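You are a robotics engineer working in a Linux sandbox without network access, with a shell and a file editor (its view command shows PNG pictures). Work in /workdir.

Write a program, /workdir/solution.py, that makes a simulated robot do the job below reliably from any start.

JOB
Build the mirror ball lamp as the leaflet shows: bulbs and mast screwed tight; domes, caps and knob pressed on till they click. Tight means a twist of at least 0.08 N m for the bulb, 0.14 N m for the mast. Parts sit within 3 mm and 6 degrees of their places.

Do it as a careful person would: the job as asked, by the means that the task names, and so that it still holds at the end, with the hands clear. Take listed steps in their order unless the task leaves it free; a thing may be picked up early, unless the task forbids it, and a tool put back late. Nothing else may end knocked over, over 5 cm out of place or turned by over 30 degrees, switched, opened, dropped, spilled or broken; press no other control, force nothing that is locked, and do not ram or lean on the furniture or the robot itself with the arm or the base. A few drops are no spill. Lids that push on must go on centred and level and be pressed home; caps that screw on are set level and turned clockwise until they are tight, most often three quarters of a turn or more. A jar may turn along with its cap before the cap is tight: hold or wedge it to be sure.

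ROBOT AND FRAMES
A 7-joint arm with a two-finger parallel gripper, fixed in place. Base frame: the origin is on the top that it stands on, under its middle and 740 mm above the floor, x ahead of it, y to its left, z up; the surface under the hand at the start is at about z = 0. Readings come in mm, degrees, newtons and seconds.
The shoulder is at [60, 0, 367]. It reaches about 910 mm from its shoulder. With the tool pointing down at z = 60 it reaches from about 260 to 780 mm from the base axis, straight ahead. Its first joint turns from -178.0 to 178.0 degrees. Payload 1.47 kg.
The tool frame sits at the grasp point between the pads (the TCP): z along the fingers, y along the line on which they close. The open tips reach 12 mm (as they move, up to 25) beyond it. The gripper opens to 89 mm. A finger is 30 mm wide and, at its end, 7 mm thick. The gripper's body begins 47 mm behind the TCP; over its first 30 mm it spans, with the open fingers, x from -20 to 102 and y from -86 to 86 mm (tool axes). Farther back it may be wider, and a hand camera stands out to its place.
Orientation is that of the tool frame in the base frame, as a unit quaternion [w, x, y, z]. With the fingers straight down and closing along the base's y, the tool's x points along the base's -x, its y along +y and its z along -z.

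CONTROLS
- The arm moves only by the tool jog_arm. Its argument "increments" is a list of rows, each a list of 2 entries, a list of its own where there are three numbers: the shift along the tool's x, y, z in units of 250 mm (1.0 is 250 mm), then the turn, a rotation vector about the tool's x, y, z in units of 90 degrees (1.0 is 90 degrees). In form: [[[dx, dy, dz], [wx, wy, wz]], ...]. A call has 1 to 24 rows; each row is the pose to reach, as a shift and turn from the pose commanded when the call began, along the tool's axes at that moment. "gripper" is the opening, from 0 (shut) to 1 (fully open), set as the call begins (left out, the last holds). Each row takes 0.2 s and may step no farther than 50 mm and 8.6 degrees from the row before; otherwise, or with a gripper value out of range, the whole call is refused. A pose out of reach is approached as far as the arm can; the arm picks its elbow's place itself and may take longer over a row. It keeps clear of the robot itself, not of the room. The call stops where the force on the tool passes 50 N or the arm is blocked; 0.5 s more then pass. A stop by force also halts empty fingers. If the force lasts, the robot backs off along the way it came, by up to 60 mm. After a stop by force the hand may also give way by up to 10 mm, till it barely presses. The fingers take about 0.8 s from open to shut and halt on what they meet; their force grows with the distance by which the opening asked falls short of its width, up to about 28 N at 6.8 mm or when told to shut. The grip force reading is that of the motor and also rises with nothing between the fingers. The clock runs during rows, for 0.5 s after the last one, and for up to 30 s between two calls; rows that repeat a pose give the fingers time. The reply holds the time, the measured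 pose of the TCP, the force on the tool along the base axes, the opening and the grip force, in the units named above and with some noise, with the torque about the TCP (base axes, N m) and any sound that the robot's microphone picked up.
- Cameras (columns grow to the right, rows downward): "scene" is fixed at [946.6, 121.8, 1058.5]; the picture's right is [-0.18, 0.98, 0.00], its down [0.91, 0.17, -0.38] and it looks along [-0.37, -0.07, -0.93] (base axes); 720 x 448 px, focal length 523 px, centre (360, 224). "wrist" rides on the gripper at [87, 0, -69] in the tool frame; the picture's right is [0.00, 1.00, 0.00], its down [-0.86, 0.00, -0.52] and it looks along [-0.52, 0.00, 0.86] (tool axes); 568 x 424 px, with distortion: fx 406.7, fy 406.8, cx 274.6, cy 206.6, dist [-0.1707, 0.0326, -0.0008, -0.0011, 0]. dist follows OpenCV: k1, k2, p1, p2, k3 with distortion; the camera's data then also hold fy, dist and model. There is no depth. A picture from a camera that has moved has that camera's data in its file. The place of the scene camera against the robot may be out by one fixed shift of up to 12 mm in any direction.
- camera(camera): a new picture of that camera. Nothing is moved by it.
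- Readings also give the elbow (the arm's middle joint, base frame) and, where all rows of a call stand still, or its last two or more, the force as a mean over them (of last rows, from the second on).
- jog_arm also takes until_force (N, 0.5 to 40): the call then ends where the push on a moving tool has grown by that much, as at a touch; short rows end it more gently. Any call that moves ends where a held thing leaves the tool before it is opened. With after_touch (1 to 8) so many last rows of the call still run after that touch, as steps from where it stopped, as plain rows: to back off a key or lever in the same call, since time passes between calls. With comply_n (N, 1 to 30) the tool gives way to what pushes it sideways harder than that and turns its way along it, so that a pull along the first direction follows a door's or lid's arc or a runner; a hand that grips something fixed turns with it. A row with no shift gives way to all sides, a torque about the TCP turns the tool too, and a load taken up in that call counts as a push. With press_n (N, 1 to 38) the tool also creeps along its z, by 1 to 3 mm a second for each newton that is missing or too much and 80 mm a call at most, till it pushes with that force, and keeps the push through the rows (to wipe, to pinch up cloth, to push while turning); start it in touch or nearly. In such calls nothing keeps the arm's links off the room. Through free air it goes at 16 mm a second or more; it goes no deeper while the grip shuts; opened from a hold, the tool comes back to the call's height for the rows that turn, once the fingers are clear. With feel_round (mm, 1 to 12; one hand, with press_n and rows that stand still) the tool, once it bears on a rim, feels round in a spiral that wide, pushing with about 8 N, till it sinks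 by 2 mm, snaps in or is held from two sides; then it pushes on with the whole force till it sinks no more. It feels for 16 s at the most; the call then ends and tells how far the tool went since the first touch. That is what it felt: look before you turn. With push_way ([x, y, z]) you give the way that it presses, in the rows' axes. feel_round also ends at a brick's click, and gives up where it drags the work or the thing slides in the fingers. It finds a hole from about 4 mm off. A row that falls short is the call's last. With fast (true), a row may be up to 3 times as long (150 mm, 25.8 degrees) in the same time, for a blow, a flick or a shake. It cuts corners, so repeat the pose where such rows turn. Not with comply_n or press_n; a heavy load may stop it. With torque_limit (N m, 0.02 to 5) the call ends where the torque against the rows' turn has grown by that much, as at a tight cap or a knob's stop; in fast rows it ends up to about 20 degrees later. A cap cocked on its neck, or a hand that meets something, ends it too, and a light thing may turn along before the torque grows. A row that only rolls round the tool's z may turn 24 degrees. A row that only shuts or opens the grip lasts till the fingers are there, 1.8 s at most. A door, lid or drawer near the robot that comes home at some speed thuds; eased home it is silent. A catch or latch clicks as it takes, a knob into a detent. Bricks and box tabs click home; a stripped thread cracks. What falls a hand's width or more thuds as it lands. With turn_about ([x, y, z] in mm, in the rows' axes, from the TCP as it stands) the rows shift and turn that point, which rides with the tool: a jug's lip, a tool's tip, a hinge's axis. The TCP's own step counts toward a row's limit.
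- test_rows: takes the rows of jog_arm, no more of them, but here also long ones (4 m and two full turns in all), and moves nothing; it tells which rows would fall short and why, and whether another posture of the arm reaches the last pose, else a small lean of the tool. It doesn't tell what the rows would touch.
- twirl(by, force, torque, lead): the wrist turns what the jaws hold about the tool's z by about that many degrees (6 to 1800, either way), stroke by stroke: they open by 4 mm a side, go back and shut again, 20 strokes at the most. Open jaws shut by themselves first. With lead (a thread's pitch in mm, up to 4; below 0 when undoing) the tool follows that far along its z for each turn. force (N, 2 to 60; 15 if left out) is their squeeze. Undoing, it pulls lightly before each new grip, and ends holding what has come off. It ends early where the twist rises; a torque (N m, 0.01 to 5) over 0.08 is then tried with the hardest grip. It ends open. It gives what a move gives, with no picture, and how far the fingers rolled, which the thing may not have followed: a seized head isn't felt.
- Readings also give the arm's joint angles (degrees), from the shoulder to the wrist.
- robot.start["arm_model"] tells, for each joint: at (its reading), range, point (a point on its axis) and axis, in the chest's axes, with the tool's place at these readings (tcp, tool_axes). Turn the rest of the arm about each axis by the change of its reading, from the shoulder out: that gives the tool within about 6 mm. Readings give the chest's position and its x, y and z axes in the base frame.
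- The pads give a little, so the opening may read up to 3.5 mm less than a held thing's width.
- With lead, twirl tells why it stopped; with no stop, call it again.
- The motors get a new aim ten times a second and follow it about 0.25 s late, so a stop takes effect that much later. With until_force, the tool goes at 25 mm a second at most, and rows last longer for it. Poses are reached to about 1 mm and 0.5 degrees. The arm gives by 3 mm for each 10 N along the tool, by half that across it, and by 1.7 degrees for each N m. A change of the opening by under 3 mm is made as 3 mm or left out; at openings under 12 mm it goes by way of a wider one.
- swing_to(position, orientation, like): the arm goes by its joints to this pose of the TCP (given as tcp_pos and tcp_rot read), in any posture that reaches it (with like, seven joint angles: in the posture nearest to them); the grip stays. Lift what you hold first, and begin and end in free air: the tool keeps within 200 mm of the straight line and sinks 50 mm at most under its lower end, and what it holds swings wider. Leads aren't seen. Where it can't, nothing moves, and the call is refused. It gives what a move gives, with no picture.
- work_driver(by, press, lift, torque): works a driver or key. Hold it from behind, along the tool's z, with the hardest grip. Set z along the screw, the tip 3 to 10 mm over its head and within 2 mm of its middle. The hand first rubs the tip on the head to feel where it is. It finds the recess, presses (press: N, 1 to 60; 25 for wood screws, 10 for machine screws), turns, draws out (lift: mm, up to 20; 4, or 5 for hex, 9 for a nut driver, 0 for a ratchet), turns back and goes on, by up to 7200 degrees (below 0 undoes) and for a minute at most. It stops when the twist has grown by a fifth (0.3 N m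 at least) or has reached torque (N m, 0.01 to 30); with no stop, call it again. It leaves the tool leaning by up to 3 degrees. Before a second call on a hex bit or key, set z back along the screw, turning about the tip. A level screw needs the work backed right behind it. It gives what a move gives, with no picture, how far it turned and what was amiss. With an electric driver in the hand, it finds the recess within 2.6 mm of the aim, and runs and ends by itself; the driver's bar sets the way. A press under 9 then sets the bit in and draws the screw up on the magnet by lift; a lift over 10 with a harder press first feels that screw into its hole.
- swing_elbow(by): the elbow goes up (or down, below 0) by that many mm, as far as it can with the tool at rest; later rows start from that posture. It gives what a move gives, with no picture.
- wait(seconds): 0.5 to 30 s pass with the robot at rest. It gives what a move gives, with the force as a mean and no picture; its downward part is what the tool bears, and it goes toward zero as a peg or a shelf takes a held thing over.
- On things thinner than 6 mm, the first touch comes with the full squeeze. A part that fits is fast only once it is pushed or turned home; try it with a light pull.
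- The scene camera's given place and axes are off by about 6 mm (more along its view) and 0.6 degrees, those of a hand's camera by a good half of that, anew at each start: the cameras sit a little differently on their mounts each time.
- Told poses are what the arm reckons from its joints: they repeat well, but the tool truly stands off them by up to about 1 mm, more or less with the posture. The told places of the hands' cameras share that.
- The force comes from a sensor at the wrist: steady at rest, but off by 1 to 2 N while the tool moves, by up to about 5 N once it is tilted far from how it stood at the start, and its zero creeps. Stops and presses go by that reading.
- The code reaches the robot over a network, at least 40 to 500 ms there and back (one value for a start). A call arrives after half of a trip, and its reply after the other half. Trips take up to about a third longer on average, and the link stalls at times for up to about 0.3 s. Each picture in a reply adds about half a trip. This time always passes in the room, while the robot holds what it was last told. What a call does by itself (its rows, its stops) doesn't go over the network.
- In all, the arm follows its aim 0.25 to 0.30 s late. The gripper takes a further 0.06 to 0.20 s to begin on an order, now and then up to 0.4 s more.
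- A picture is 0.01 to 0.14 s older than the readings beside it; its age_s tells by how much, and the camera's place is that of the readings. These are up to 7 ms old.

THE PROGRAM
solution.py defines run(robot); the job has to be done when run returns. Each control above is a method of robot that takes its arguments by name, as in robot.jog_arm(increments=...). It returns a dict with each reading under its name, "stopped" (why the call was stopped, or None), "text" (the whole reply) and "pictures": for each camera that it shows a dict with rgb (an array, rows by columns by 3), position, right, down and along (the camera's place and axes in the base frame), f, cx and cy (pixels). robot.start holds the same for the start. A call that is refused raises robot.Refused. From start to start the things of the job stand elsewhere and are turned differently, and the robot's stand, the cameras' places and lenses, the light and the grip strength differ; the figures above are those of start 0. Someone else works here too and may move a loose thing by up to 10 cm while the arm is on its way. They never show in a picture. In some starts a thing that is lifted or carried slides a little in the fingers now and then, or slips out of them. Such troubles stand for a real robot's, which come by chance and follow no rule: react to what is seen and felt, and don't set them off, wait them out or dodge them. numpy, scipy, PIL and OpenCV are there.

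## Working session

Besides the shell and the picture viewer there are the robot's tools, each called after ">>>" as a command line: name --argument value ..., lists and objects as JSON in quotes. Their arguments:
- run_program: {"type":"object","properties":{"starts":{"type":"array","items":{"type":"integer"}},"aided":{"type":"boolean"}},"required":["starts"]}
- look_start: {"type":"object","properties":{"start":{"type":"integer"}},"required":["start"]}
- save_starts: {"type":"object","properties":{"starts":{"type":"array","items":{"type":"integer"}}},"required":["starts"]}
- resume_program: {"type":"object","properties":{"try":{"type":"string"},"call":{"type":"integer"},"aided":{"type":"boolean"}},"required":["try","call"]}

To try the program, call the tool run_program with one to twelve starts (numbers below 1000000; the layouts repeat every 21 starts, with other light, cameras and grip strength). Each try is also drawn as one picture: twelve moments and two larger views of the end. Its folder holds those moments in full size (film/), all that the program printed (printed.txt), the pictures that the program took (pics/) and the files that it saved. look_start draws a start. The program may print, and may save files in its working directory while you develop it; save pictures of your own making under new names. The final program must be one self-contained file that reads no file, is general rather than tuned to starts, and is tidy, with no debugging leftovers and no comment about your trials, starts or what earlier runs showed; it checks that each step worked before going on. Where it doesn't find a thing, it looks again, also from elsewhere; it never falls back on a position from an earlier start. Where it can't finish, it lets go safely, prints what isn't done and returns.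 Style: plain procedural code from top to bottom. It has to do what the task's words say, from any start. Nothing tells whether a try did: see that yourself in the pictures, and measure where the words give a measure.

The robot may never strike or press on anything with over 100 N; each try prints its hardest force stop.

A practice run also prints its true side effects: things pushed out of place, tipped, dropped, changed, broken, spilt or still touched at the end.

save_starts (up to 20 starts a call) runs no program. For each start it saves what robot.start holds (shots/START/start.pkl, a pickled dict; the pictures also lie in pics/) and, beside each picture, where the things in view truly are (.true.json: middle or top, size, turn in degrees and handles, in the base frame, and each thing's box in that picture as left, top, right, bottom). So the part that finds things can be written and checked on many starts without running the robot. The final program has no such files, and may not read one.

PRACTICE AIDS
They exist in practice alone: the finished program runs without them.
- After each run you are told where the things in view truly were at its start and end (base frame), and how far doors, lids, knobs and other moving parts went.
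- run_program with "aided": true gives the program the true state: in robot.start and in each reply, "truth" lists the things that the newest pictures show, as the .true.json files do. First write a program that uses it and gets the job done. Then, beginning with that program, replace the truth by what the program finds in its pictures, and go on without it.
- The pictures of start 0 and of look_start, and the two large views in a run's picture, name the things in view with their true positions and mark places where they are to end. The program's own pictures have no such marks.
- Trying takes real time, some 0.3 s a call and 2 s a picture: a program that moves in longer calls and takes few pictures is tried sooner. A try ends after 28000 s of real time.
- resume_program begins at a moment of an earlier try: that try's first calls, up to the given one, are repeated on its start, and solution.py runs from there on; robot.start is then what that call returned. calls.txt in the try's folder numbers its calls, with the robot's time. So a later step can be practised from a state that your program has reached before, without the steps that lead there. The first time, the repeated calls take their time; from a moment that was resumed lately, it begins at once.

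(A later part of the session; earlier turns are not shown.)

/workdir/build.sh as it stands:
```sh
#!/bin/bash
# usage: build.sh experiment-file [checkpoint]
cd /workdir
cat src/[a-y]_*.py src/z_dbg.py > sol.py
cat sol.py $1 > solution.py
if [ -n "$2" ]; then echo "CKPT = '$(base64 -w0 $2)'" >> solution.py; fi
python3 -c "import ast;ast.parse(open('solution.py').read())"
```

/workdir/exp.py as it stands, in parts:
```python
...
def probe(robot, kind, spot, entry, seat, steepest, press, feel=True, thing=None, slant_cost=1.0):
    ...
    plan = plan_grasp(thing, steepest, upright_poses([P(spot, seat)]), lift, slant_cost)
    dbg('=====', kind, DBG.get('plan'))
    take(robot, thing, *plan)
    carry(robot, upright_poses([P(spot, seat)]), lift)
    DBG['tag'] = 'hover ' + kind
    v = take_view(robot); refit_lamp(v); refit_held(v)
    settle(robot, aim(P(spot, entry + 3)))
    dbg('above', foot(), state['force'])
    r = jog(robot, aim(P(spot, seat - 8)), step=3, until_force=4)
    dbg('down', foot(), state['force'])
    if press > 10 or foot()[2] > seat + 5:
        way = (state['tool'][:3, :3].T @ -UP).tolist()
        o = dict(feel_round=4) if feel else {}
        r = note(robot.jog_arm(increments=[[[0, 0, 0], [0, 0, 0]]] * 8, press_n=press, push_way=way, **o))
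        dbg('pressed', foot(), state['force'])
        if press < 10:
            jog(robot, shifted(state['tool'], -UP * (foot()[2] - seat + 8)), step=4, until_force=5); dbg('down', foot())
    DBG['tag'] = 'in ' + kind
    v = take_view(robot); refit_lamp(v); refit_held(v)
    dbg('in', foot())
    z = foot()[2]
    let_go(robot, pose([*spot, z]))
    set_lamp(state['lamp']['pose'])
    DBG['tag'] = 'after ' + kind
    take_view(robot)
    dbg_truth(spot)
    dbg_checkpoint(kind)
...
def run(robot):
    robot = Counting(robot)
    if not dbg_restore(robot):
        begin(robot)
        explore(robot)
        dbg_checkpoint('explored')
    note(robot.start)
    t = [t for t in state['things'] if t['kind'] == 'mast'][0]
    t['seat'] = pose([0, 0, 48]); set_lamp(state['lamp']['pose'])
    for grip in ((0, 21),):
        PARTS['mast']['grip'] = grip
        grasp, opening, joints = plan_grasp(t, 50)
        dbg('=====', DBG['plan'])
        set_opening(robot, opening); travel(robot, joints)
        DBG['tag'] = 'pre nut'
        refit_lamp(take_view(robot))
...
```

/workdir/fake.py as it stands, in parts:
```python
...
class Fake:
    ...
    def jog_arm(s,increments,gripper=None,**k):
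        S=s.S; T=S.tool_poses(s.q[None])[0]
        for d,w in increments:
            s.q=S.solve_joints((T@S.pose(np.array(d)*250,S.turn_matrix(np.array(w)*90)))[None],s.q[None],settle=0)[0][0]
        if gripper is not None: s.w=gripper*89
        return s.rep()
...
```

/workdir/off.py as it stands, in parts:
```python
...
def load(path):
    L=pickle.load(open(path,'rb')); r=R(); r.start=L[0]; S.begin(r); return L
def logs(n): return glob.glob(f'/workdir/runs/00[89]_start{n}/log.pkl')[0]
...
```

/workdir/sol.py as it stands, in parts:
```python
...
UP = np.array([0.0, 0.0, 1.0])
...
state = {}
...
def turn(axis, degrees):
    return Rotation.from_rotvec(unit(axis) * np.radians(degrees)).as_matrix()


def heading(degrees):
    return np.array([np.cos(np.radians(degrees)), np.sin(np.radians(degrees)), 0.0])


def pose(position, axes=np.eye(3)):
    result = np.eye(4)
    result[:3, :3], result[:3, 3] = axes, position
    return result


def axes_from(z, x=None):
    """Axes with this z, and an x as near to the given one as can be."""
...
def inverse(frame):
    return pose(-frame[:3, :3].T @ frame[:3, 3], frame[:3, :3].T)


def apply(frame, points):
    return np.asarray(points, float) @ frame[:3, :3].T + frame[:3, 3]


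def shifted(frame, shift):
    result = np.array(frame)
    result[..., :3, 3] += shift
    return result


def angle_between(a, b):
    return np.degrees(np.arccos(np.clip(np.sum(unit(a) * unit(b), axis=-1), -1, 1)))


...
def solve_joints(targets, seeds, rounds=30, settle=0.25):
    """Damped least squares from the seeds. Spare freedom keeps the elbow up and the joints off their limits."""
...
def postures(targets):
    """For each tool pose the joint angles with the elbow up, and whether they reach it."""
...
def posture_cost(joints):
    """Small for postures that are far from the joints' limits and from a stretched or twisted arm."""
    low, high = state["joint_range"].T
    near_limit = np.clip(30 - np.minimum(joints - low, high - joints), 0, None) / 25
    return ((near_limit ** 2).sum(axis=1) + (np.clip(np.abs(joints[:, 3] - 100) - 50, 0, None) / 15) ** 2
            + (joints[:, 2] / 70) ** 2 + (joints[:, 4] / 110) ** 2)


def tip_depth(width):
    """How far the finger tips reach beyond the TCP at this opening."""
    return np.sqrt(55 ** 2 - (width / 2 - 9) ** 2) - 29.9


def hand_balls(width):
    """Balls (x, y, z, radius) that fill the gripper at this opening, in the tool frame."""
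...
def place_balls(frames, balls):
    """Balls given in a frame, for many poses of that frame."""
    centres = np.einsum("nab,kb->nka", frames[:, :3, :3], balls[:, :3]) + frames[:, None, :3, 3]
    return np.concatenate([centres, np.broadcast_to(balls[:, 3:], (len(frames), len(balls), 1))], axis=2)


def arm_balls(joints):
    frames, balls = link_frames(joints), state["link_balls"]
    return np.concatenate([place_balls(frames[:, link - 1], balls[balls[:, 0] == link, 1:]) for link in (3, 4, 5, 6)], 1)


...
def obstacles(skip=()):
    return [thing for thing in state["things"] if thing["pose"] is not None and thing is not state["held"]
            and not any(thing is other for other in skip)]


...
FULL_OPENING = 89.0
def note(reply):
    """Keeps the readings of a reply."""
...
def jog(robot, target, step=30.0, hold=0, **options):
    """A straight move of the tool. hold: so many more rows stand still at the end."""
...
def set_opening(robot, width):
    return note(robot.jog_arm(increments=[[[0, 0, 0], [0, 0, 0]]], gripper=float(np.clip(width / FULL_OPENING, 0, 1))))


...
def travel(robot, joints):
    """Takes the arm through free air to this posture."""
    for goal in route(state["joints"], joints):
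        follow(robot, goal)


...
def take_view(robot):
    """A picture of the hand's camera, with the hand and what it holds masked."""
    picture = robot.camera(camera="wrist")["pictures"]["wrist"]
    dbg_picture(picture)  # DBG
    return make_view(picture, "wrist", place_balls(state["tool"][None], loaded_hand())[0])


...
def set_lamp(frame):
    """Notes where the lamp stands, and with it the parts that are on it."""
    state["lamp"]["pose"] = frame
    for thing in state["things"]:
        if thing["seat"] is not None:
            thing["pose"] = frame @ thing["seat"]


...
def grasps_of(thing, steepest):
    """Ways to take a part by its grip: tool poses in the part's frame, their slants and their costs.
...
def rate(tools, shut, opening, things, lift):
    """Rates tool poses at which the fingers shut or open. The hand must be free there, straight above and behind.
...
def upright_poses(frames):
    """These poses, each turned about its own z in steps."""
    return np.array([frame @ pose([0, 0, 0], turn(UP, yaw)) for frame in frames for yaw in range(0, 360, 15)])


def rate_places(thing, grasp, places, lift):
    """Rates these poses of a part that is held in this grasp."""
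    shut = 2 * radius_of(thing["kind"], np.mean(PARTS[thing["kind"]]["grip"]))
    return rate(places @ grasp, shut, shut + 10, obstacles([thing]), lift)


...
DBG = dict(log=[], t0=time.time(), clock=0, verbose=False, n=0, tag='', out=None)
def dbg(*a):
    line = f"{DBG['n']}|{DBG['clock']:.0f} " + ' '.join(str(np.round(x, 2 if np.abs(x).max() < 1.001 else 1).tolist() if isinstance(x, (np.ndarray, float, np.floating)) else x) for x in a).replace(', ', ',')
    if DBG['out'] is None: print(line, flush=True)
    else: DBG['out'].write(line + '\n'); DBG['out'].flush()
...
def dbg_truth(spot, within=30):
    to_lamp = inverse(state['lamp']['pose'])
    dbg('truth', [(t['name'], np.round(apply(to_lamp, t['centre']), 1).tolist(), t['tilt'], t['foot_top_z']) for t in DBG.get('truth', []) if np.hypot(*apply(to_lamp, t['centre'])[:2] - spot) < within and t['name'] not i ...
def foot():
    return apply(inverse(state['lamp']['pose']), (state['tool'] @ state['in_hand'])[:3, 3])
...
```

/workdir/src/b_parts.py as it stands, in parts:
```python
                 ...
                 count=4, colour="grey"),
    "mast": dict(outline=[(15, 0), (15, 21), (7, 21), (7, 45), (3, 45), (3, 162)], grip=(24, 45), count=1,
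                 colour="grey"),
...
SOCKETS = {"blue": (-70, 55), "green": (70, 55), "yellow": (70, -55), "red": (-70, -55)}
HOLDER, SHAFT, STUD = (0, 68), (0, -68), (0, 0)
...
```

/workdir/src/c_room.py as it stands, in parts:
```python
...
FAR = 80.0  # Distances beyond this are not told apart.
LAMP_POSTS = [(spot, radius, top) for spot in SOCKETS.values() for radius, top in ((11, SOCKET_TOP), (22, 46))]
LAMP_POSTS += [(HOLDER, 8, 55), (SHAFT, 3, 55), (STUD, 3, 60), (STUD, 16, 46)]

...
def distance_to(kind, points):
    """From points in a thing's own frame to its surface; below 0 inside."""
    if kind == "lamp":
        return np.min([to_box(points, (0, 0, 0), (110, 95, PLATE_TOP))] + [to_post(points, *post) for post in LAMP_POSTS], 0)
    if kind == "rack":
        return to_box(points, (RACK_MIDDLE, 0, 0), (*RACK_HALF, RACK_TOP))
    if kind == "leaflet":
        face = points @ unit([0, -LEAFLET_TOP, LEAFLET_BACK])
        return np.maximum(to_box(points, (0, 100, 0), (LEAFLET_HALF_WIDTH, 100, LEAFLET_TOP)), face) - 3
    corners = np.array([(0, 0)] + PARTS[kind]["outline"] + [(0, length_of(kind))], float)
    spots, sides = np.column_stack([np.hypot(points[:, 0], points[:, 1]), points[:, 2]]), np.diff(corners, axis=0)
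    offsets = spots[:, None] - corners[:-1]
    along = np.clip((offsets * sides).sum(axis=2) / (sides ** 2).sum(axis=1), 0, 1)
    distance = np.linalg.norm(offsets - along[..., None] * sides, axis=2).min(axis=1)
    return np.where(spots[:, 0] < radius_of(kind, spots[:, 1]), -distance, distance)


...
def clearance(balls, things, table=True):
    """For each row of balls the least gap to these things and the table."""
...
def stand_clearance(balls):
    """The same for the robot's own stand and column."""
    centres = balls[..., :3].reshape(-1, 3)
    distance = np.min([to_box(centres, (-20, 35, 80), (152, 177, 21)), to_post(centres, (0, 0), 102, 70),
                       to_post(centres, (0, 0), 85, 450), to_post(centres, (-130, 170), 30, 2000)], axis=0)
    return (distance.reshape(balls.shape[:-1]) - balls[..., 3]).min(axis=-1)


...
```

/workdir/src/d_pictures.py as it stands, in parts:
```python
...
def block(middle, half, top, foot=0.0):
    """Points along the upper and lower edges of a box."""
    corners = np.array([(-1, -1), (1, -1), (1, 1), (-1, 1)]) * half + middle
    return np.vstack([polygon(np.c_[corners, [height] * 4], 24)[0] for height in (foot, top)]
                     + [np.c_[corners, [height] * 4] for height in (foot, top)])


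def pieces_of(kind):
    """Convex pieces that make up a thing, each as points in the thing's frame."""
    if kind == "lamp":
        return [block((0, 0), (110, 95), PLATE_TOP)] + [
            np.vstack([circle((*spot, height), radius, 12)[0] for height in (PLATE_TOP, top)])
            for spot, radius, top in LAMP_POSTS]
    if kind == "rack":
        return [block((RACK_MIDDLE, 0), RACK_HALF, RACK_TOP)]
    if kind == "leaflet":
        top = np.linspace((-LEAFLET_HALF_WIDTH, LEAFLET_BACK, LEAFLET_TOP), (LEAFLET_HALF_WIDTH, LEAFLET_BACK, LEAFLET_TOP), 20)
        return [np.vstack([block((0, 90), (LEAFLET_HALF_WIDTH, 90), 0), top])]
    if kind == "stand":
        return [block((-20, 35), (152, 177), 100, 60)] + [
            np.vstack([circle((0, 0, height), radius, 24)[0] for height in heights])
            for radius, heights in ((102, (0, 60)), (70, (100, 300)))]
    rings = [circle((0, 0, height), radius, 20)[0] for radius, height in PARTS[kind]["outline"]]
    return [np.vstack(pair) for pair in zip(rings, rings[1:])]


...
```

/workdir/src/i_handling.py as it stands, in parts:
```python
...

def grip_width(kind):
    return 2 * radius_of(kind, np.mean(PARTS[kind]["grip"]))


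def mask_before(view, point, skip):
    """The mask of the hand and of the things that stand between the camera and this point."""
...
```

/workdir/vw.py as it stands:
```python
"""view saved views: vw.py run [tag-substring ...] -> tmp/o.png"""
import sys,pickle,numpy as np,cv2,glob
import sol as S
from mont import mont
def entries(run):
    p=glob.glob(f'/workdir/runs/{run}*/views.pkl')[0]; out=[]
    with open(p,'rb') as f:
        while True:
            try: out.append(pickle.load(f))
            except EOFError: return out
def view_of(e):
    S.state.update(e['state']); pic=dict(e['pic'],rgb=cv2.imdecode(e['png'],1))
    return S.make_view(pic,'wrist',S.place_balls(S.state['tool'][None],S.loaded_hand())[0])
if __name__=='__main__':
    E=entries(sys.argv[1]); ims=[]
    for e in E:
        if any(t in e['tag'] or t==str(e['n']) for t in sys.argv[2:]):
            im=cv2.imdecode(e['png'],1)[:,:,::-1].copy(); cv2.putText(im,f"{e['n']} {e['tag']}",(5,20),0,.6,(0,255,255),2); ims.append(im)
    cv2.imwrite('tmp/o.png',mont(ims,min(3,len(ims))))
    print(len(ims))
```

>>> resume_program --try "018_start0" --call 439 --aided true

```text
start 0: the program crashed; ended at 1337 s after 125 calls; force stops 0; side effects: none; picture: runs/019_start0/film.png
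truly, at the start (base frame, mm): lamp base middle [518.0, 152.0, 33.0], turned 48.0 degrees; reflector middle [420.0, -124.0, 8.0], turned 40.0 degrees; reflector middle [485.0, -183.0, 8.0], turned -52.0 degrees; reflector middle [348.0, 199.0, 8.0], turned 41.0 degrees; reflector middle [338.0, -225.0, 8.0], turned -22.0 degrees; fuse middle [679.0, 96.0, 21.0], turned 45.0 degrees; collar middle [701.0, 190.0, 7.0], turned 160.0 degrees; mirror ball middle [683.0, 315.0, 45.0], turned 44.0 degrees; bulb middle [605.0, -78.0, 13.0], turned 2.0 degrees; red dome middle [425.0, 295.0, 25.0], turned 68.0 degrees; bulb middle [292.0, -31.0, 13.0], turned 145.0 degrees; yellow dome middle [548.0, 495.0, 25.0], turned -127.0 degrees; bulb middle [700.0, 18.0, 13.0], turned -50.0 degrees; green dome middle [385.0, -2.0, 25.0], turned -13.0 degrees; bulb middle [559.0, -121.0, 13.0], turned -57.0 degrees; blue dome middle [264.0, -165.0, 25.0], turned 68.0 degrees
truly, at the end (base frame, mm): lamp base middle [516.0, 149.0, 33.0], turned 48.0 degrees; collar middle [701.0, 190.0, 7.0], turned 160.0 degrees; mirror ball middle [683.0, 315.0, 45.0], turned 44.0 degrees; red dome middle [509.0, 60.0, 78.0], turned -55.0 degrees; yellow dome middle [604.0, 163.0, 79.0], turned -68.0 degrees; green dome middle [522.0, 238.0, 78.0], turned 105.0 degrees; blue dome middle [428.0, 134.0, 79.0], turned -88.0 degrees; fuse cap middle [466.0, 195.0, 62.0], turned 100.0 degrees; speed knob middle [566.0, 103.0, 53.0], turned -47.0 degrees; mast middle [516.0, 149.0, 128.0], turned -43.0 degrees; tip cap middle [780.0, 340.0, 9.0], turned 3.0 degrees; bulb rack middle [595.0, 13.0, 9.0], turned 45.0 degrees
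Traceback (most recent call last):
  File "solution.py", line 1528, in run
    probe(robot, 'collar', STUD, 210, 93, 60, 8, True)
    ~~~~~^^^^^^^^^^^^^^^^^^^^^^^^^^^^^^^^^^^^^^^^^^^^^
  File "solution.py", line 1445, in probe
    take(robot, thing, *plan)
    ~~~~^^^^^^^^^^^^^^^^^^^^^
TypeError: Value after * must be an iterable, not NoneType
```

```bash
cd /workdir && cat runs/019_start0/dbg.txt | grep -v checkp | cut -c1-250 | sed 's/the tool went since the first touch/went/; s/it sank and bears again,or is held from two sides/sank/'; ls runs/019_start0/*.pkl | tr '\n' ' '
```

```text
439|1092    . z 138.7 F [-1.0,0.6,-1.8] T [-0.08,0.02,0.01] w 48.4 {'taken': ''}
439|1092 ===== (4.9,-40,np.float64(48.0))
443|1098 lamp [0.01,-0.01,0.06] edges 0.94 share 0.31
448|1105 shut 29.7 [-0.8,-1.0,1.0] 0.11
449|1107 turned [-0.1,-0.1,-2.4] F [0.3,-0.2,0.2] axial 0.36
450|1108 turned [-0.0,0.0,-3.2] F [0.4,0.3,0.3] axial 0.44
451|1110 turned [0.1,0.3,-6.0] F [0.5,0.7,0.7] axial 0.35
452|1111 turned [0.0,0.3,-8.7] F [-2.0,1.3,0.8] axial 0.4
453|1112 turned [0.2,-0.1,-9.0] F [-4.6,1.7,2.0] axial 0.37
456|1116 lamp [-0.01,-0.05,-0.26] edges 0.95 share 0.48
456|1116 [0.0,-0.1,48.0]
456|1116 ===== blue dome (4.6,-30,np.float64(66.6583356944051))
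461|1127 refit blue dome [0.8,1.2,2.1] turn 0.79 score 0.83
465|1135 grip blue dome 50.4 expected 48.7 F [-0.8,-0.3,-1.7]
467|1137 held blue dome foot [-0.2,-0.4,1.4] turn [0.2,-1.6,-0.1] [0.93,0.98,0.81]
471|1144 lamp [0.2,-0.07,0.03] edges 0.94 share 0.22
471|1144 held blue dome foot [0.69,-0.05,-0.43] turn [0.1,1.1,-0.1] [0.93,0.62,0.82]
473|1146 above [-69.9,55.0,109.0] [-1.0,0.4,-2.2]
474|1152    . z 95.3 F [-0.7,0.5,-1.3] T [0.03,-0.14,-0.06] w 50.4 {'stopped': 'row 24: touch'}
474|1152 down [-70.3,54.2,42.5] [-0.7,0.5,-1.3]
475|1169    . z 95.0 F [-2.6,4.5,7.8] T [0.28,-0.11,-0.07] w 50.4 {'went': [0.8,-1.0,-0.2]}
475|1169 pressed [-70.2,53.5,42.2] [-2.6,4.5,7.8]
476|1169 lamp [0.66,-0.23,0.58] edges 0.67 share 0.19
476|1169 held blue dome foot [0.87,-0.08,-0.65] turn [-0.0,1.5,0.0] [0.91,0.71,0.81]
476|1169 in [-71.6,52.8,41.8]
479|1174 truth [('blue dome',[-71.1,53.8,79.0],0,[41.0,116.0])]
479|1174 ===== green dome (4.0,60,np.float64(66.6583356944051))
483|1181 refit green dome [0.49,-0.06,-0.03] turn 1.3 score 0.72
486|1187 grip green dome 50.4 expected 48.7 F [-1.1,0.5,-1.5]
488|1188 held green dome foot [-1.2,-0.3,-1.7] turn [-0.1,-1.5,-0.2] [0.81,0.83,1.0]
492|1196 lamp [-1.0,0.0,-0.6] edges 0.91 share 0.27
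492|1196 held green dome foot [0.2,0.35,0.55] turn [-0.1,1.3,-0.2] [0.89,1.0,1.0]
496|1201 above [69.3,55.1,109.0] [-0.6,-0.3,-2.0]
497|1207    . z 89.9 F [-1.1,-0.3,-1.3] T [-0.11,-0.16,0.28] w 50.4 {'stopped': 'row 24: touch'}
497|1207 down [70.7,54.6,40.8] [-1.1,-0.3,-1.3]
498|1214    . z 87.4 F [-1.4,-0.8,-1.6] T [-0.13,-0.05,0.24] w 50.4 {'stopped': 'row 8: sank','went': [-0.4,0.0,-2.4],'heard': 'snap'}
498|1214 pressed [69.5,54.5,38.5] [-1.4,-0.8,-1.6]
499|1214 lamp [-0.88,-0.06,-0.64] edges 0.9 share 0.4
499|1214 held green dome foot [-0.24,-0.07,-0.3] turn [0.14,-0.19,0.27] [0.86,0.98,1.0]
499|1214 in [70.6,53.8,39.2]
502|1218 truth [('bulb',[71.0,53.6,78.2],0,[48.0,106.0]),('green dome',[71.0,53.6,79.2],0,[40.0,115.0])]
502|1218 ===== yellow dome (6.9,80,np.float64(66.6583356944051))
506|1224 refit yellow dome [-0.8,-1.0,2.1] turn 0.08 score 0.93
510|1231 grip yellow dome 50.4 expected 48.7 F [-0.8,0.7,-1.5]
512|1233 held yellow dome foot [1.2,-0.3,2.6] turn [0.0,2.2,0.1] [0.89,0.73,0.83]
513|1233 swing refused [52.8,53.6,-10.2,79.8,14.9,37.9,163.4] [-24.3,39.6,24.0,78.2,55.2,99.7,-117.6] it found no way there; nothing moved
530|1255 lamp [0.94,0.56,-0.01] edges 0.98 share 0.06
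530|1255 held yellow dome foot [-0.8,-0.7,-1.4] turn [0.17,-0.87,0.82] [0.83,0.73,0.82]
534|1260 above [69.4,-55.2,109.4] [-0.6,-0.1,-2.9]
535|1266    . z 91.3 F [0.7,-0.3,-3.4] T [0.25,0.0,-0.14] w 50.4 {'stopped': 'row 23: touch'}
535|1266 down [70.4,-55.4,48.0] [0.7,-0.3,-3.4]
536|1283    . z 88.3 F [4.2,-2.9,4.6] T [0.37,-0.11,-0.2] w 50.4 {'went': [0.0,-1.9,-0.8]}
536|1283 pressed [67.9,-56.0,45.0] [4.2,-2.9,4.6]
537|1283 lamp [-0.2,-1.3,0.1] edges 0.93 share 0.08
537|1283 held yellow dome foot [-0.7,0.6,-2.2] turn [-0.1,-2.5,-0.6] [0.8,0.71,0.79]
537|1283 in [67.4,-58.3,44.8]
540|1288 truth [('yellow dome',[68.9,-56.8,80.0],0,[41.0,116.0]),('bulb',[68.9,-56.8,78.0],0,[48.0,106.0])]
540|1288 ===== red dome (4.3,60,np.float64(66.6583356944051))
545|1300 refit red dome [1.0,1.7,1.8] turn 0.7 score 0.87
548|1306 grip red dome 50.4 expected 48.7 F [-1.3,0.1,-1.8]
550|1308 held red dome foot [0.52,-0.29,0.32] turn [0.08,-0.77,0.11] [0.87,0.86,1.0]
554|1315 lamp [-0.1,-1.5,0.8] edges 0.94 share 0.28
554|1315 held red dome foot [-0.03,-0.31,-0.04] turn [0.13,-0.02,0.21] [0.9,0.89,1.0]
558|1320 above [-70.4,-54.3,108.4] [-0.8,0.4,-2.9]
559|1325    . z 94.0 F [-0.9,0.2,-1.7] T [0.18,0.07,-0.15] w 50.4 {'stopped': 'row 24: touch'}
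559|1325 down [-70.0,-55.7,44.6] [-0.9,0.2,-1.7]
560|1333    . z 91.9 F [-0.3,0.2,-2.4] T [0.11,0.23,-0.12] w 50.8 {'stopped': 'row 8: sank','went': [-0.7,0.2,-1.8],'heard': 'snap'}
560|1333 pressed [-69.7,-54.6,42.6] [-0.3,0.2,-2.4]
561|1333 lamp [-0.04,0.31,-0.42] edges 0.96 share 0.32
561|1333 held red dome foot [0.11,-0.66,0.03] turn [0.45,-0.22,0.72] [0.89,0.88,1.0]
561|1333 in [-70.3,-54.7,43.2]
564|1337 truth [('bulb',[-70.2,-55.1,77.9],0,[48.0,106.0]),('red dome',[-70.2,-55.1,78.9],0,[40.0,115.0])]
564|1337 ===== collar (4.3,60,np.float64(66.6583356944051))
runs/019_start0/ckpt_456.pkl runs/019_start0/ckpt_479.pkl runs/019_start0/ckpt_502.pkl runs/019_start0/ckpt_540.pkl runs/019_start0/ckpt_564.pkl runs/019_start0/views.pkl 
```

```bash
cd /workdir && cat > tmp/p1.py <<'E'
import sys; sys.path.insert(0,'.')
import pickle,numpy as np, sol as S
np.set_printoptions(precision=1,suppress=True,linewidth=200)
n,st=pickle.load(open('runs/019_start0/ckpt_564.pkl','rb')); S.state.update(st)
t=[t for t in st['things'] if t['kind']=='collar'][0]
G,sl,c=S.grasps_of(t,60)
j,rc=S.rate(t['pose']@G,32,50,S.obstacles([t]),60)
P=S.upright_poses([st['lamp']['pose']@S.pose([0,0,93])])
for s in np.unique(sl):
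    m=np.flatnonzero((sl==s)&np.isfinite(rc))
    shapes={}
    for i in m:
        p=S.inverse(G[i])@[0,0,6.5,1]; shapes.setdefault((round(p[0]),round(S.tip_depth(32)-p[2],1)),i)
    print(s,len(m),{k:round(float(S.rate_places(t,G[i],P,147)[1].min()),1) for k,i in shapes.items()} if abs(s)>20 else '')
E
python3 tmp/p1.py 2>&1 | sed 's/np.float64//g'
```

```text
-60 0 {}
-55 0 {}
-50 0 {}
-45 0 {}
-40 0 {}
-35 0 {}
-30 0 {}
-25 0 {}
-20 0 
-15 0 
-10 0 
-5 20 
0 21 
5 21 
10 0 
15 0 
20 0 
25 0 {}
30 0 {}
35 0 {}
40 0 {}
45 0 {}
50 0 {}
55 0 {}
60 0 {}
```

```bash
cd /workdir && python3 - <<'E'
s=open('exp.py').read()
s=s[:s.index("    t = [t for t in state['things'] if t['kind'] == 'mast'][0]")]
s=s.replace("seat - 8)), step=3","seat - 8 * (kind != 'collar'))), step=3").replace("    if press > 10 or foot()[2] > seat + 5:","    if foot()[2] > seat + 5:")
s=s.replace("seat + 8)), step=4","seat + 8 * (kind != 'collar'))), step=4").replace("        if press < 10:","        if True:")
s=s.replace("    DBG['tag'] = 'in ' + kind\n","""    if press > 10:
        r = note(robot.jog_arm(increments=[[[0, 0, 0], [0, 0, 0]]] * 8, press_n=press, push_way=(state['tool'][:3, :3].T @ -UP).tolist()))
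        dbg('plain', foot(), state['force'])
        for k in range(4):
            jog(robot, shifted(state['tool'], UP * 2.5), step=1, hold=2); dbg('pull', foot(), state['force'])
            if state['force'][2] < -6: break
    DBG['tag'] = 'in ' + kind
""")
s=s.replace("press_n=press, push_way=way, **o","press_n=8, push_way=way, **o")
s+='''    for c in ('blue', 'yellow'):
        top = P(SOCKETS[c], 116 + tip_depth(0))
        tools = upright_poses([top]) @ pose([0, 0, 0], turn([0, 1, 0], 180))
        joints, costs = rate(shifted(tools, UP * 5), 0, 0, obstacles(), 40)
        i = costs.argmin()
        set_opening(robot, 0); travel(robot, joints[i, 1])
        jog(robot, shifted(tools[i], -UP * 3), step=5, until_force=4)
        for f in (10, 15, 20, 30):
            r = note(robot.jog_arm(increments=[[[0, 0, 0], [0, 0, 0]]] * 8, press_n=f)); dbg('tips', f, state['tool'][2, 3], state['force'])
        jog(robot, shifted(state['tool'], UP * 50))
        take_view(robot); dbg_truth(SOCKETS[c])
    t = probe(robot, 'collar', STUD, 208, 143, 20, 8, True)
    t['seat'] = pose([0, 0, 93]); set_lamp(state['lamp']['pose'])
    probe(robot, 'ball', STUD, 208, 106, 40, 8, True)
    probe(robot, 'top cap', STUD, 208, 197, 40, 25, True)
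'''
open('exp.py','w').write(s)
p='src/b_parts.py'; s=open(p).read()
s=s.replace("(3, 45), (3, 162)]","(3, 45), (3, 160)]")
open(p,'w').write(s)
E
./build.sh exp.py runs/019_start0/ckpt_564.pkl
```

```text
(no output)
```

>>> resume_program --try "019_start0" --call 564 --aided true

```text
refused: call: 1 to 563 in that try
```

```bash
cd /workdir && cat runs/020_start0/dbg.txt | grep -v -e checkp -e " lamp " | cut -c1-250 | sed 's/the tool went since the first touch/went/; s/it sank and bears again,or is held from two sides/sank/'
```

```text
cat: runs/020_start0/dbg.txt: No such file or directory
```

>>> resume_program --try "019_start0" --call 563 --aided true

```text
start 0: the program ran to its end; ended at 1516 s after 95 calls; force stops 0; side effects: none; picture: runs/020_start0/film.png
truly, at the start (base frame, mm): lamp base middle [518.0, 152.0, 33.0], turned 48.0 degrees; reflector middle [420.0, -124.0, 8.0], turned 40.0 degrees; reflector middle [485.0, -183.0, 8.0], turned -52.0 degrees; reflector middle [348.0, 199.0, 8.0], turned 41.0 degrees; reflector middle [338.0, -225.0, 8.0], turned -22.0 degrees; fuse middle [679.0, 96.0, 21.0], turned 45.0 degrees; collar middle [701.0, 190.0, 7.0], turned 160.0 degrees; mirror ball middle [683.0, 315.0, 45.0], turned 44.0 degrees; bulb middle [605.0, -78.0, 13.0], turned 2.0 degrees; red dome middle [425.0, 295.0, 25.0], turned 68.0 degrees; bulb middle [292.0, -31.0, 13.0], turned 145.0 degrees; yellow dome middle [548.0, 495.0, 25.0], turned -127.0 degrees; bulb middle [700.0, 18.0, 13.0], turned -50.0 degrees; green dome middle [385.0, -2.0, 25.0], turned -13.0 degrees; bulb middle [559.0, -121.0, 13.0], turned -57.0 degrees; blue dome middle [264.0, -165.0, 25.0], turned 68.0 degrees
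truly, at the end (base frame, mm): lamp base middle [517.0, 150.0, 33.0], turned 48.0 degrees; mirror ball middle [517.0, 149.0, 150.0], turned 17.0 degrees; red dome middle [511.0, 61.0, 79.0], turned -56.0 degrees; yellow dome middle [605.0, 165.0, 78.0], turned -73.0 degrees; green dome middle [523.0, 239.0, 78.0], turned 105.0 degrees; blue dome middle [429.0, 134.0, 78.0], turned -87.0 degrees; fuse cap middle [466.0, 195.0, 62.0], turned 101.0 degrees; speed knob middle [568.0, 104.0, 53.0], turned -47.0 degrees; mast middle [517.0, 150.0, 128.0], turned -43.0 degrees; tip cap middle [856.0, 376.0, 8.0], turned 145.0 degrees; bulb rack middle [595.0, 13.0, 9.0], turned 45.0 degrees; leaflet middle [277.0, 376.0, 133.0], turned 44.0 degrees
```

```bash
cd /workdir && cat runs/020_start0/dbg.txt | grep -v -e checkp -e " lamp " | cut -c1-250 | sed 's/the tool went since the first touch/went/; s/it sank and bears again,or is held from two sides/sank/'
```

```text
564|1335    . z 129.9 F [-0.7,0.2,-2.7] T [0.2,0.09,-0.13] w 61.6 {'taken': ''}
568|1349    . z 140.5 F [-1.6,0.8,-0.9] T [-0.1,-0.23,0.02] w 0.0 {'stopped': 'row 10: touch'}
569|1351    . z 139.4 F [-5.8,-0.2,9.5] T [-0.17,-0.07,0.01] w 0.0 {'heard': 'snap'}
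569|1351 tips 10 139.4 [-5.8,-0.2,9.5]
570|1354 tips 15 139.3 [-7.9,-1.0,14.9]
571|1356 tips 20 139.3 [-10.3,-2.0,19.9]
572|1358 tips 30 139.3 [-13.8,-3.3,28.1]
574|1359 truth [('bulb',[-69.5,53.9,77.9],0,[48.0,106.0]),('blue dome',[-69.5,53.9,78.9],0,[40.0,115.0])]
578|1369    . z 139.4 F [-1.1,0.6,-1.1] T [-0.06,-0.21,0.03] w 0.0 {'stopped': 'row 10: touch'}
579|1371 tips 10 139.3 [-7.6,-1.6,9.6]
580|1373 tips 15 139.3 [-10.8,-2.2,15.2]
581|1376 tips 20 139.3 [-14.0,-4.5,21.1]
582|1378 tips 30 139.2 [-19.2,-6.1,30.2]
584|1380 truth [('yellow dome',[72.0,-55.2,78.7],0,[40.0,115.0])]
584|1380 ===== collar (4.3,5,np.float64(50.0))
588|1386 refit collar [1.1,0.6,-0.4] turn 0.01 score 0.94
593|1393 grip collar 31.7 expected 32.0 F [-1.2,0.5,-1.8]
595|1395 held collar foot [0.56,-0.25,0.33] turn [-0.0,1.9,-0.0] [0.76,0.73,1.0]
598|1399 held collar foot [-0.2,0.01,0.1] turn [0.1,-2.9,0.0] [0.84,0.73,1.0]
601|1403 above [0.2,0.3,211.7] [-1.2,0.4,-2.1]
602|1406    . z 206.4 F [0.6,1.5,-3.2] T [-0.04,-0.23,0.05] w 31.7 {'stopped': 'row 13: touch'}
602|1406 down [0.8,-0.1,177.6] [0.6,1.5,-3.2]
603|1416    . z 160.6 F [-2.1,0.2,-0.2] T [-0.04,-0.22,0.05] w 31.7 {'stopped': 'row 8: sank','went': [-0.3,0.3,0.2]}
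603|1416 pressed [1.1,-0.2,131.8] [-2.1,0.2,-0.2]
604|1418 down [1.6,-0.4,143.0]
605|1418 held collar foot [-0.12,-0.07,-0.06] turn [-0.03,-0.59,-0.0] [0.78,0.67,1.0]
605|1418 in [1.8,-0.4,142.9]
608|1421 truth [('collar',[0.9,-0.4,99.6],0,[92.0,105.0]),('mast',[0.9,-0.4,128.6],0,[48.0,208.0])]
608|1421 ===== ball (2.1,0,np.float64(38.0))
612|1428 refit ball [1.1,0.1,-0.2] turn 0.11 score 0.6
616|1434 grip ball 20.0 expected 20.0 F [-0.8,0.4,-1.5]
618|1436 held ball foot [-2.1,0.0,0.2] turn [-0.1,-1.6,-0.0] [0.51,0.6,0.78]
621|1441 held ball foot [2.7,-0.3,0.4] turn [0.1,1.7,0.0] [0.59,0.58,0.77]
625|1445 above [0.0,-1.2,211.3] [-1.0,0.5,-2.8]
627|1455    . z 205.3 F [-0.2,0.5,-1.5] T [-0.02,-0.2,0.03] w 20.0 {'stopped': 'row 14: touch'}
627|1455 down [0.0,0.0,104.0] [-0.2,0.5,-1.5]
628|1455 held ball foot [-2.2,-0.5,-0.6] turn [0.3,-1.1,0.0] [0.61,0.6,0.75]
628|1455 in [2.4,-0.1,104.6]
631|1458 truth [('collar',[0.7,-0.2,99.4],0,[92.0,105.0]),('mirror ball',[-0.0,-0.9,150.4],0,[105.0,195.0]),('mast',[0.7,-0.2,128.4],0,[48.0,208.0])]
631|1458 ===== top cap (4.8,30,np.float64(34.0))
635|1465 refit top cap [-0.99,0.33,0.12] turn 0.0 score 0.97
638|1471 grip top cap 16.1 expected 16.0 F [-0.7,0.3,-1.9]
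639|1472    . z 90.2 F [-0.7,0.0,-1.9] T [0.07,-0.28,0.04] w 0.0 {'stopped': 'row 3: the held thing left the tool'}
640|1472 held top cap foot [0.0,0.0,0.0] turn [-0.0,-0.0,0.0] [0.0,0.0,0.0]
643|1477 held top cap foot [0.0,0.0,0.0] turn [0.0,-0.0,-0.0] [0.0,0.0,0.0]
647|1481 above [0.1,0.4,211.1] [-0.7,0.0,-1.8]
648|1483    . z 233.8 F [-1.0,0.4,-1.2] T [-0.04,-0.09,0.13] w 0.0 {'stopped': 'row 5: touch'}
648|1483 down [0.7,-0.1,203.5] [-1.0,0.4,-1.2]
649|1500    . z 232.3 F [0.5,1.0,5.5] T [-0.07,-0.15,0.13] w 0.0 {'went': [-2.0,2.6,-1.3]}
649|1500 pressed [2.2,3.3,201.9] [0.5,1.0,5.5]
650|1502    . z 232.8 F [-1.2,1.8,-0.1] T [-0.03,-0.1,0.14] w 0.0 {'stopped': 'row 2: touch'}
650|1502 down [1.6,3.4,202.4]
651|1504 plain [5.1,2.8,199.9] [-5.6,1.3,26.1]
652|1506 pull [5.2,2.8,199.8] [-2.9,2.2,19.9]
653|1508 pull [5.1,2.9,199.8] [-1.2,2.9,15.8]
654|1510 pull [5.0,3.0,199.9] [1.6,4.0,9.4]
655|1511 pull [5.0,3.2,200.0] [3.4,4.7,5.2]
656|1511 held top cap foot [-0.0,-0.0,0.0] turn [-0.0,-0.0,-0.0] [0.0,0.0,0.0]
656|1511 in [4.8,3.3,199.9]
659|1515 truth [('collar',[0.7,-0.6,98.9],0,[92.0,105.0]),('mirror ball',[0.0,-1.3,149.9],0,[105.0,195.0]),('mast',[0.8,-0.6,127.9],0,[48.0,208.0])]
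```

```bash
cd /workdir
python3 - <<'E'
import sys; sys.path.insert(0,'.')
from vw import *
for run,n,k in (('020',640,'top cap'),('011',66,'knob')):
    e=[e for e in entries(run) if e['n']==n][0]; H=e['state']['in_hand']; print(k,np.round(S.apply(H,[[0,0,0],[0,0,17]]),1),S.tip_depth(16))
E
cat > src/b_parts.py <<'E'
# ---------------------------------------------------------------- the kit

# Each part's frame has its origin in the middle of its foot and z along its axis, pointing up in the finished lamp.
# outline: (radius, height) from foot to top; grip: the heights between which the fingers may take it;
# mouth: radius of the opening in its foot; bore: (radius, height) of a hole that shows from above;
# way: the heights of its foot over the table where it meets the lamp, where the hand lets it go, and in the end.
DOME = dict(outline=[(25, 0), (25, 60), (23.2, 66.8), (18.3, 72.2), (9.2, 74.8)], grip=(25, 60), count=1, mouth=23.2,
            way=(106, 41.5, 40.3), clicks=True)
PARTS = {
    "fuse": dict(outline=[(3.1, 0), (3.1, 32)], grip=(20, 32), count=1, colour="grey", way=(55, 40.3, 40.3)),
    "knob": dict(outline=[(10.5, 0), (10.5, 17), (9.5, 18.5)], grip=(0, 17), count=1, colour="grey", mouth=3.6,
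                 way=(55, 44, 43), clicks=True),
    "fuse cap": dict(outline=[(12, 0), (12, 26.5)], grip=(0, 26), count=1, colour="orange", mouth=8.6,
                     way=(72.5, 50, 48.8), clicks=True),
    "reflector": dict(outline=[(19.4, 0), (19.4, 15)], grip=(0, 15), count=4, colour="grey", mouth=11.4,
                      bore=(11.4, 2), way=(64.5, 48, 48)),
    "bulb": dict(outline=[(3.4, 0), (6.4, 2), (6.4, 15.5), (12.6, 29), (12.6, 48), (7.8, 54.5), (3.6, 56.5)],
                 grip=(29, 48), count=4, colour="grey", way=(64.5, 55.3, 48.3)),
    "mast": dict(outline=[(15, 0), (15, 21), (7, 21), (7, 45), (3, 45), (3, 160)], grip=(24, 45), count=1,
                 colour="grey", way=(60, 51.3, 48)),
    "blue dome": dict(DOME, colour="blue"),
    "green dome": dict(DOME, colour="green"),
    "yellow dome": dict(DOME, colour="yellow"),
    "red dome": dict(DOME, colour="red"),
    "collar": dict(outline=[(16, 0), (16, 13)], grip=(0, 13), count=1, colour="yellow", mouth=3.5, bore=(3.5, 12),
                   way=(208, 147, 92.5)),
    "ball": dict(outline=[(12, 0), (20, 4), (32.5, 15), (38.2, 27.5), (39, 38), (38.2, 47.3), (32.3, 60.5),
                          (20.3, 71.5), (10, 75), (10, 90)], grip=(76, 90), count=1, colour="grey", mouth=3.5,
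                 bore=(3.5, 90), way=(208, 105, 105)),
    "top cap": dict(outline=[(8, 0), (8, 16), (7, 17.5)], grip=(0, 17), count=1, colour="purple", mouth=3.6,
                    way=(208, 198, 197), clicks=True),
}
MAST_NUT = (0, 21)

# Places on the lamp's base, in its own frame.
SOCKETS = {"blue": (-70, 55), "green": (70, 55), "yellow": (70, -55), "red": (-70, -55)}
HOLDER, SHAFT, STUD = (0, 68), (0, -68), (0, 0)
PLATE_HALF, PLATE_TOP, SOCKET_TOP = (110, 95), 40.3, 64.5

# The steps of the leaflet: which part goes where.
STEPS = ([("fuse", HOLDER), ("knob", SHAFT), ("fuse cap", HOLDER)]
         + [(kind, spot) for kind in ("reflector", "bulb") for spot in SOCKETS.values()] + [("mast", STUD)]
         + [(f"{colour} dome", spot) for colour, spot in SOCKETS.items()]
         + [("collar", STUD), ("ball", STUD), ("top cap", STUD)])

# The wooden rack, in a frame under the fuse's hole.
RACK_HOLES = [(-61 - 58.0 * i, 0) for i in range(4)]
RACK_MIDDLE, RACK_HALF, RACK_TOP = -117.5, (142.5, 25.0), 18.0

# The leaflet leans back from its lower edge.
LEAFLET_HALF_WIDTH, LEAFLET_BACK, LEAFLET_TOP = 211.0, 149.0, 259.0


def length_of(kind):
    return PARTS[kind]["outline"][-1][1]


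def radius_of(kind, height=None):
    """The part's radius at these heights (0 beyond its ends), or its largest."""
    radii, heights = np.array(PARTS[kind]["outline"], float).T
    return radii.max() if height is None else np.interp(height, heights + 1e-3 * np.arange(len(radii)), radii, 0, 0)


def grip_width(kind, grip=None):
    return 2 * radius_of(kind, np.mean(grip or PARTS[kind]["grip"]))


def grip_point(kind, frame):
    return apply(frame, UP * np.mean(PARTS[kind]["grip"]))


def middle_of(kind, frame):
    return apply(frame, [0, 0, length_of(kind) / 2])


def resting_pose(kind, spot, rise, yaw):
    """The part on the table with its middle over spot, its axis pointing to yaw and rising by that angle."""
    up, along = np.sin(np.radians(rise)), np.cos(np.radians(rise))
    axis = heading(yaw) * along + UP * up
    outline = np.array(PARTS[kind]["outline"][2 if kind == "bulb" and 0 < rise < 45 else 0:], float)
    foot = np.array([spot[0], spot[1], 0.0]) - axis * [1, 1, 0] * length_of(kind) / 2
    return pose(foot + UP * (outline[:, 0] * along - outline[:, 1] * up).max(), axes_from(axis))


def resting_rises(kind, fallen):
    """The slopes of the axis at which a part is laid out, or may come to rest after a fall."""
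    if kind == "bulb":
        return [-2, 22]
    if kind == "mast":
        return [-4.3, 90]
    if kind == "fuse":
        return [0]
    if not fallen:
        return [90, 0] if "dome" in kind else [90]
    return [90, 0] if kind == "collar" else [90, 0, -25] if kind == "ball" else [90, 0, -90]


E
cat > src/h_planning.py <<'E'
# ---------------------------------------------------------------- choosing grasps and ways to set down

BACK = 80.0  # How far the empty hand stands off a part when it looks at it.
LIFT = 60.0  # How far a part is lifted straight off the table.
PAD_HALF_WIDTH, PAD_LENGTH = 15.0, 36.0


def spun(frames, step=15):
    """These poses, each turned about its own z in steps."""
    turns = np.array([pose([0, 0, 0], turn(UP, angle)) for angle in range(0, 360, step)])
    return (np.reshape(frames, (-1, 1, 4, 4)) @ turns).reshape(-1, 4, 4)


def grips_of(kind, grip):
    """Ways to hold a part between these heights: tool poses in the part's frame, their slants and their costs.

    The slant is the angle between the fingers and the part's axis; below 0 the camera is on the side of its foot.
    """
    (low, high), width = grip, grip_width(kind, grip)
    slants, sides, depths = (grid.ravel() for grid in np.meshgrid(
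        np.arange(-180, 180, 10), (-10, -7, 0, 7, 10), (1.2, 2.5, 4, 7, 11, 16, 22)))
    axes = Rotation.from_euler("Y", slants[:, None] + 180, degrees=True).as_matrix()
    middles = np.column_stack([sides, 0 * sides, tip_depth(width) - depths])
    grips = np.tile(np.eye(4), (len(axes), 1, 1))
    grips[:, :3, :3], grips[:, :3, 3] = axes, UP * (low + high) / 2 - np.einsum("nab,nb->na", axes, middles)
    line = middles[:, None] + axes[:, None, 2] * np.linspace(-0.5, 0.5, 21)[:, None] * (high - low)
    behind = tip_depth(width) - line[..., 2]
    touching = ((np.abs(line[..., 0]) < PAD_HALF_WIDTH - 2) & (behind > 1) & (behind < PAD_LENGTH)).mean(axis=1)
    costs = 4 * (1 - touching) ** 2 + (sides / 8) ** 2 + 3 / depths + depths / 60
    hand = hand_balls(width + 6)
    hand[:, 3] += 7 * (hand[:, 2] < -60)
    usable = clearance(place_balls(grips, hand), [dict(kind=kind, pose=np.eye(4))], table=False) > 2
    usable &= (touching > 0.45) & ((sides == 0) | (np.abs(np.sin(np.radians(slants))) > 0.3))
    return grips[usable], slants[usable], costs[usable]


def rate(tools, shut, opening, things, lift):
    """Rates tool poses at which the fingers shut or open. The hand must be free there, straight above and behind.

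    Gives the joint angles at the pose, so much above it and behind it, and the costs.
    """
    joints, costs = np.zeros((len(tools), 3, 7)), np.full(len(tools), np.inf)
    narrow, wide = hand_balls(shut), hand_balls(opening)
    balls = place_balls(tools, np.vstack([narrow, wide]))
    live = np.flatnonzero((balls[..., 2] - balls[..., 3]).min(axis=1) > 1.5)
    gaps = np.minimum(clearance(balls[live], things, table=False), stand_clearance(balls[live]) - 8)
    live, gaps = live[gaps > 0.8], gaps[gaps > 0.8]
    if not len(live):
        return joints, costs
    tools = tools[live]
    at, free = postures(tools)
    joints[live, 0], strain = at, posture_cost(at)
    for i, (way, hand) in enumerate([(UP * lift, narrow), (-BACK * tools[:, :3, 2], wide)]):
        joints[live, i + 1], reached = solve_joints(shifted(tools, way), at, rounds=12, settle=0)
        free &= reached
        strain = np.maximum(strain, posture_cost(joints[live, i + 1]))
        for share in (0.2, 0.5, 1):
            passing = place_balls(shifted(tools, way * share)[free], hand)
            gaps[free] = np.minimum(gaps[free], np.minimum(clearance(passing, things), stand_clearance(passing) - 8))
    body = place_balls(tools[free], wide[wide[:, 3] > 10])
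    roomy = np.minimum(clearance(body, things), clearance(arm_balls(at[free]), things) - 12)
    total = strain[free] + 6 / (np.abs(gaps[free]) + 1) + 12 / (np.abs(roomy) + 2)
    costs[live[free]] = np.where((roomy > 2) & (gaps[free] > 0.8), total, np.inf)
    return joints, costs


def tilt_cost(tools):
    """Small where the fingers point down, close along the table, and the camera looks down."""
    tilt = angle_between(tools[:, :3, 2], -UP)
    sight = angle_between(tools[:, :3, :3] @ state["camera_mount"][:3, 2], -UP)
    costs = (tilt / 45) ** 2 + (np.maximum(sight - 50, 0) / 25) ** 2 + (tools[:, 2, 1] / 0.2) ** 2
    return np.where((tilt < 95) & (np.abs(tools[:, 2, 1]) < 0.6), costs, np.inf)


def rate_places(thing, grip, places, lift):
    """Rates these poses of a part that is held in this grip."""
    shut = grip_width(thing["kind"])
    joints, costs = rate(places @ grip, shut, shut + 11, obstacles([thing]), lift)
    return joints, costs + tilt_cost(places @ grip)


def rate_grasps(thing, grips, width):
    """For each grip the best way to take the part so: (cost, tool in the part's frame, opening, joints behind it)."""
    grasps = (spun(np.eye(4)) @ grips[:, None]).reshape(-1, 4, 4)
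    tools = thing["pose"] @ grasps
    tilts = tilt_cost(tools)
    usable = np.flatnonzero(tilts < tilts.min() + 10)
    best = [(np.inf,)] * len(grips)
    for spare, extra in ((18, 0), (7, 1.5)):
        opening = min(max(width + spare, 16), FULL_OPENING)
        joints, costs = rate(tools[usable], width, opening, obstacles([thing]), LIFT)
        costs += tilts[usable] + extra + np.abs(joints[:, 2] - state["joints"]).max(axis=1) / 400
        for i, cost, behind in zip(usable, costs, joints[:, 2]):
            if cost < best[i // 24][0]:
                best[i // 24] = (cost, grasps[i], opening, behind)
    return best


def plan_grasp(thing, places, lift):
    """The best way to take a part that also serves to bring it to one of the places, as rate_grasps gives it."""
    kind, width = thing["kind"], grip_width(thing["kind"])
    grips, slants, costs = grips_of(kind, PARTS[kind]["grip"])
    fingers = np.vstack([hand_balls(width), hand_balls(width + 11)])
    fingers = fingers[fingers[:, 2] > -15]
    least_place = np.full(len(grips), np.inf)
    for place in places[::5]:
        free = clearance(place_balls(place @ grips, fingers), obstacles([thing])) > 1.5
        least_place[free] = np.minimum(least_place, tilt_cost(place @ grips))[free]
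    least_take = np.min([tilt_cost(frame @ grips) for frame in spun(thing["pose"])], axis=0)
    bounds = costs + least_place + least_take
    order = np.argsort(bounds)[:np.isfinite(bounds).sum()]
    best, tried = (np.inf,), []
    for batch in np.array_split(order, len(order) // 20 + 1):
        if not len(batch) or bounds[batch[0]] + 1.5 > best[0]:
            break
        for i, (cost, *grasp) in zip(batch, rate_grasps(thing, grips[batch], width)):
            if costs[i] + cost + least_place[i] + 0.7 < best[0] and tried.count(slants[i]) < 3:
                tried.append(slants[i])
                cost += costs[i] + rate_places(thing, grips[i], places, lift)[1].min()
                if cost < best[0]:
                    best = (cost, *grasp)
                    DBG['plan'] = (round(float(cost), 1), int(slants[i]), np.round(grip_point(kind, inverse(grips[i]))[[0, 2]] - [0, tip_depth(width)], 1).tolist(), int(grasp[1]))  # DBG
    return best


def places_on_lamp(kind, spot):
    """The poses at which the hand may let a part go on the lamp, and how far above them it has to arrive."""
    meets, low, _ = PARTS[kind]["way"]
    return spun(state["lamp"]["pose"] @ pose([*spot, low])), meets - low + 30


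E
python3 - <<'E'
p='/workdir/src/c_room.py'; s=open(p).read()
s=s.replace("((11, SOCKET_TOP), (22, 46))","((11, SOCKET_TOP), (22, 48))").replace("(STUD, 16, 46)","(STUD, 16, 48)").replace("(110, 95, PLATE_TOP)","(*PLATE_HALF, PLATE_TOP)")
open(p,'w').write(s)
p='/workdir/src/d_pictures.py'; s=open(p).read()
s=s.replace("block((0, 0), (110, 95), PLATE_TOP)","block((0, 0), PLATE_HALF, PLATE_TOP)")
open(p,'w').write(s)
p='/workdir/src/i_handling.py'; s=open(p).read()
s=s.replace('''def grip_width(kind):
    return 2 * radius_of(kind, np.mean(PARTS[kind]["grip"]))


''','')
open(p,'w').write(s)
E
cat > t_plan.py <<'E'
from off import *
def setup(n):
    L=load(logs(n)); out,S.state['camera_mount'],S.state['table']=pickle.load(open(f'tmp/big{n}.pkl','rb')); known=pickle.load(open(f'tmp/det{n}.pkl','rb'))
    for k in known: k['seat']=None
    known.append(dict(kind='fuse',pose=S.shifted(out['rack'][0],S.UP*5),seat=None))
    S.state.update(things=known,lamp=known[0],rack=known[1],leaflet=known[2]); return known
if __name__=='__main__':
  for n in map(int,sys.argv[1:]):
    known=setup(n); t0=time.time(); txt=[]
    for kind,spot in S.STEPS:
        T=[t for t in known if t['kind']==kind and t['seat'] is None]
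        for th in T:
            plan=S.plan_grasp(th,*S.places_on_lamp(kind,spot))
            if len(plan)>1: break
        if len(plan)==1 or plan[0]>9: txt.append(kind[:6]+(':%.0f/%d'%S.DBG['plan'][:2] if len(plan)>1 else ':NONE'))
        th.update(seat=S.pose([*spot,S.PARTS[kind]['way'][2]])); S.set_lamp(known[0]['pose'])
    print(n,' '.join(txt),'t%.0f'%(time.time()-t0),flush=True)
E
./build.sh exp.py; export OMP_NUM_THREADS=1; (python3 t_plan.py 0 1 2 3 4 5 6 7 8 9 > tmp/a.txt 2>&1 &  python3 t_plan.py 10 12 13 14 15 16 17 18 19 20 > tmp/b.txt 2>&1; wait); tail -12 tmp/a.txt; tail -12 tmp/b.txt
```

```text
top cap [[-11.1   0.   28.7]
 [ -2.6  -0.   14. ]] 25.090908339470083
knob [[-3.1  0.1 31.4]
 [ 2.7 -0.1 15.5]] 25.090908339470083
0 bulb:14/70 t44
1 bulb:18/90 mast:NONE yellow:NONE t53
2 mast:16/70 t57
3 mast:10/-50 t63
4 bulb:13/-60 red do:17/70 t61
5 green :10/60 t59
6 bulb:14/80 mast:13/80 yellow:10/90 red do:10/-50 t51
7 bulb:12/70 bulb:9/70 mast:10/-50 blue d:9/-40 t57
8  t48
9  t55
10 bulb:9/80 bulb:NONE mast:NONE blue d:18/70 green :18/-60 t48
12 bulb:9/70 mast:10/90 blue d:10/60 green :NONE t55
13 bulb:NONE bulb:NONE bulb:NONE red do:20/80 t56
14 bulb:12/80 mast:10/-50 blue d:11/80 t61
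15 bulb:NONE bulb:NONE yellow:11/90 t50
16 bulb:12/80 bulb:NONE mast:9/-50 red do:10/-50 t49
17 bulb:9/70 blue d:NONE green :NONE t57
18 bulb:12/-70 bulb:NONE bulb:9/90 bulb:12/90 t72
19 red do:11/-60 t51
20 bulb:14/80 blue d:11/-60 yellow:14/80 t58
```

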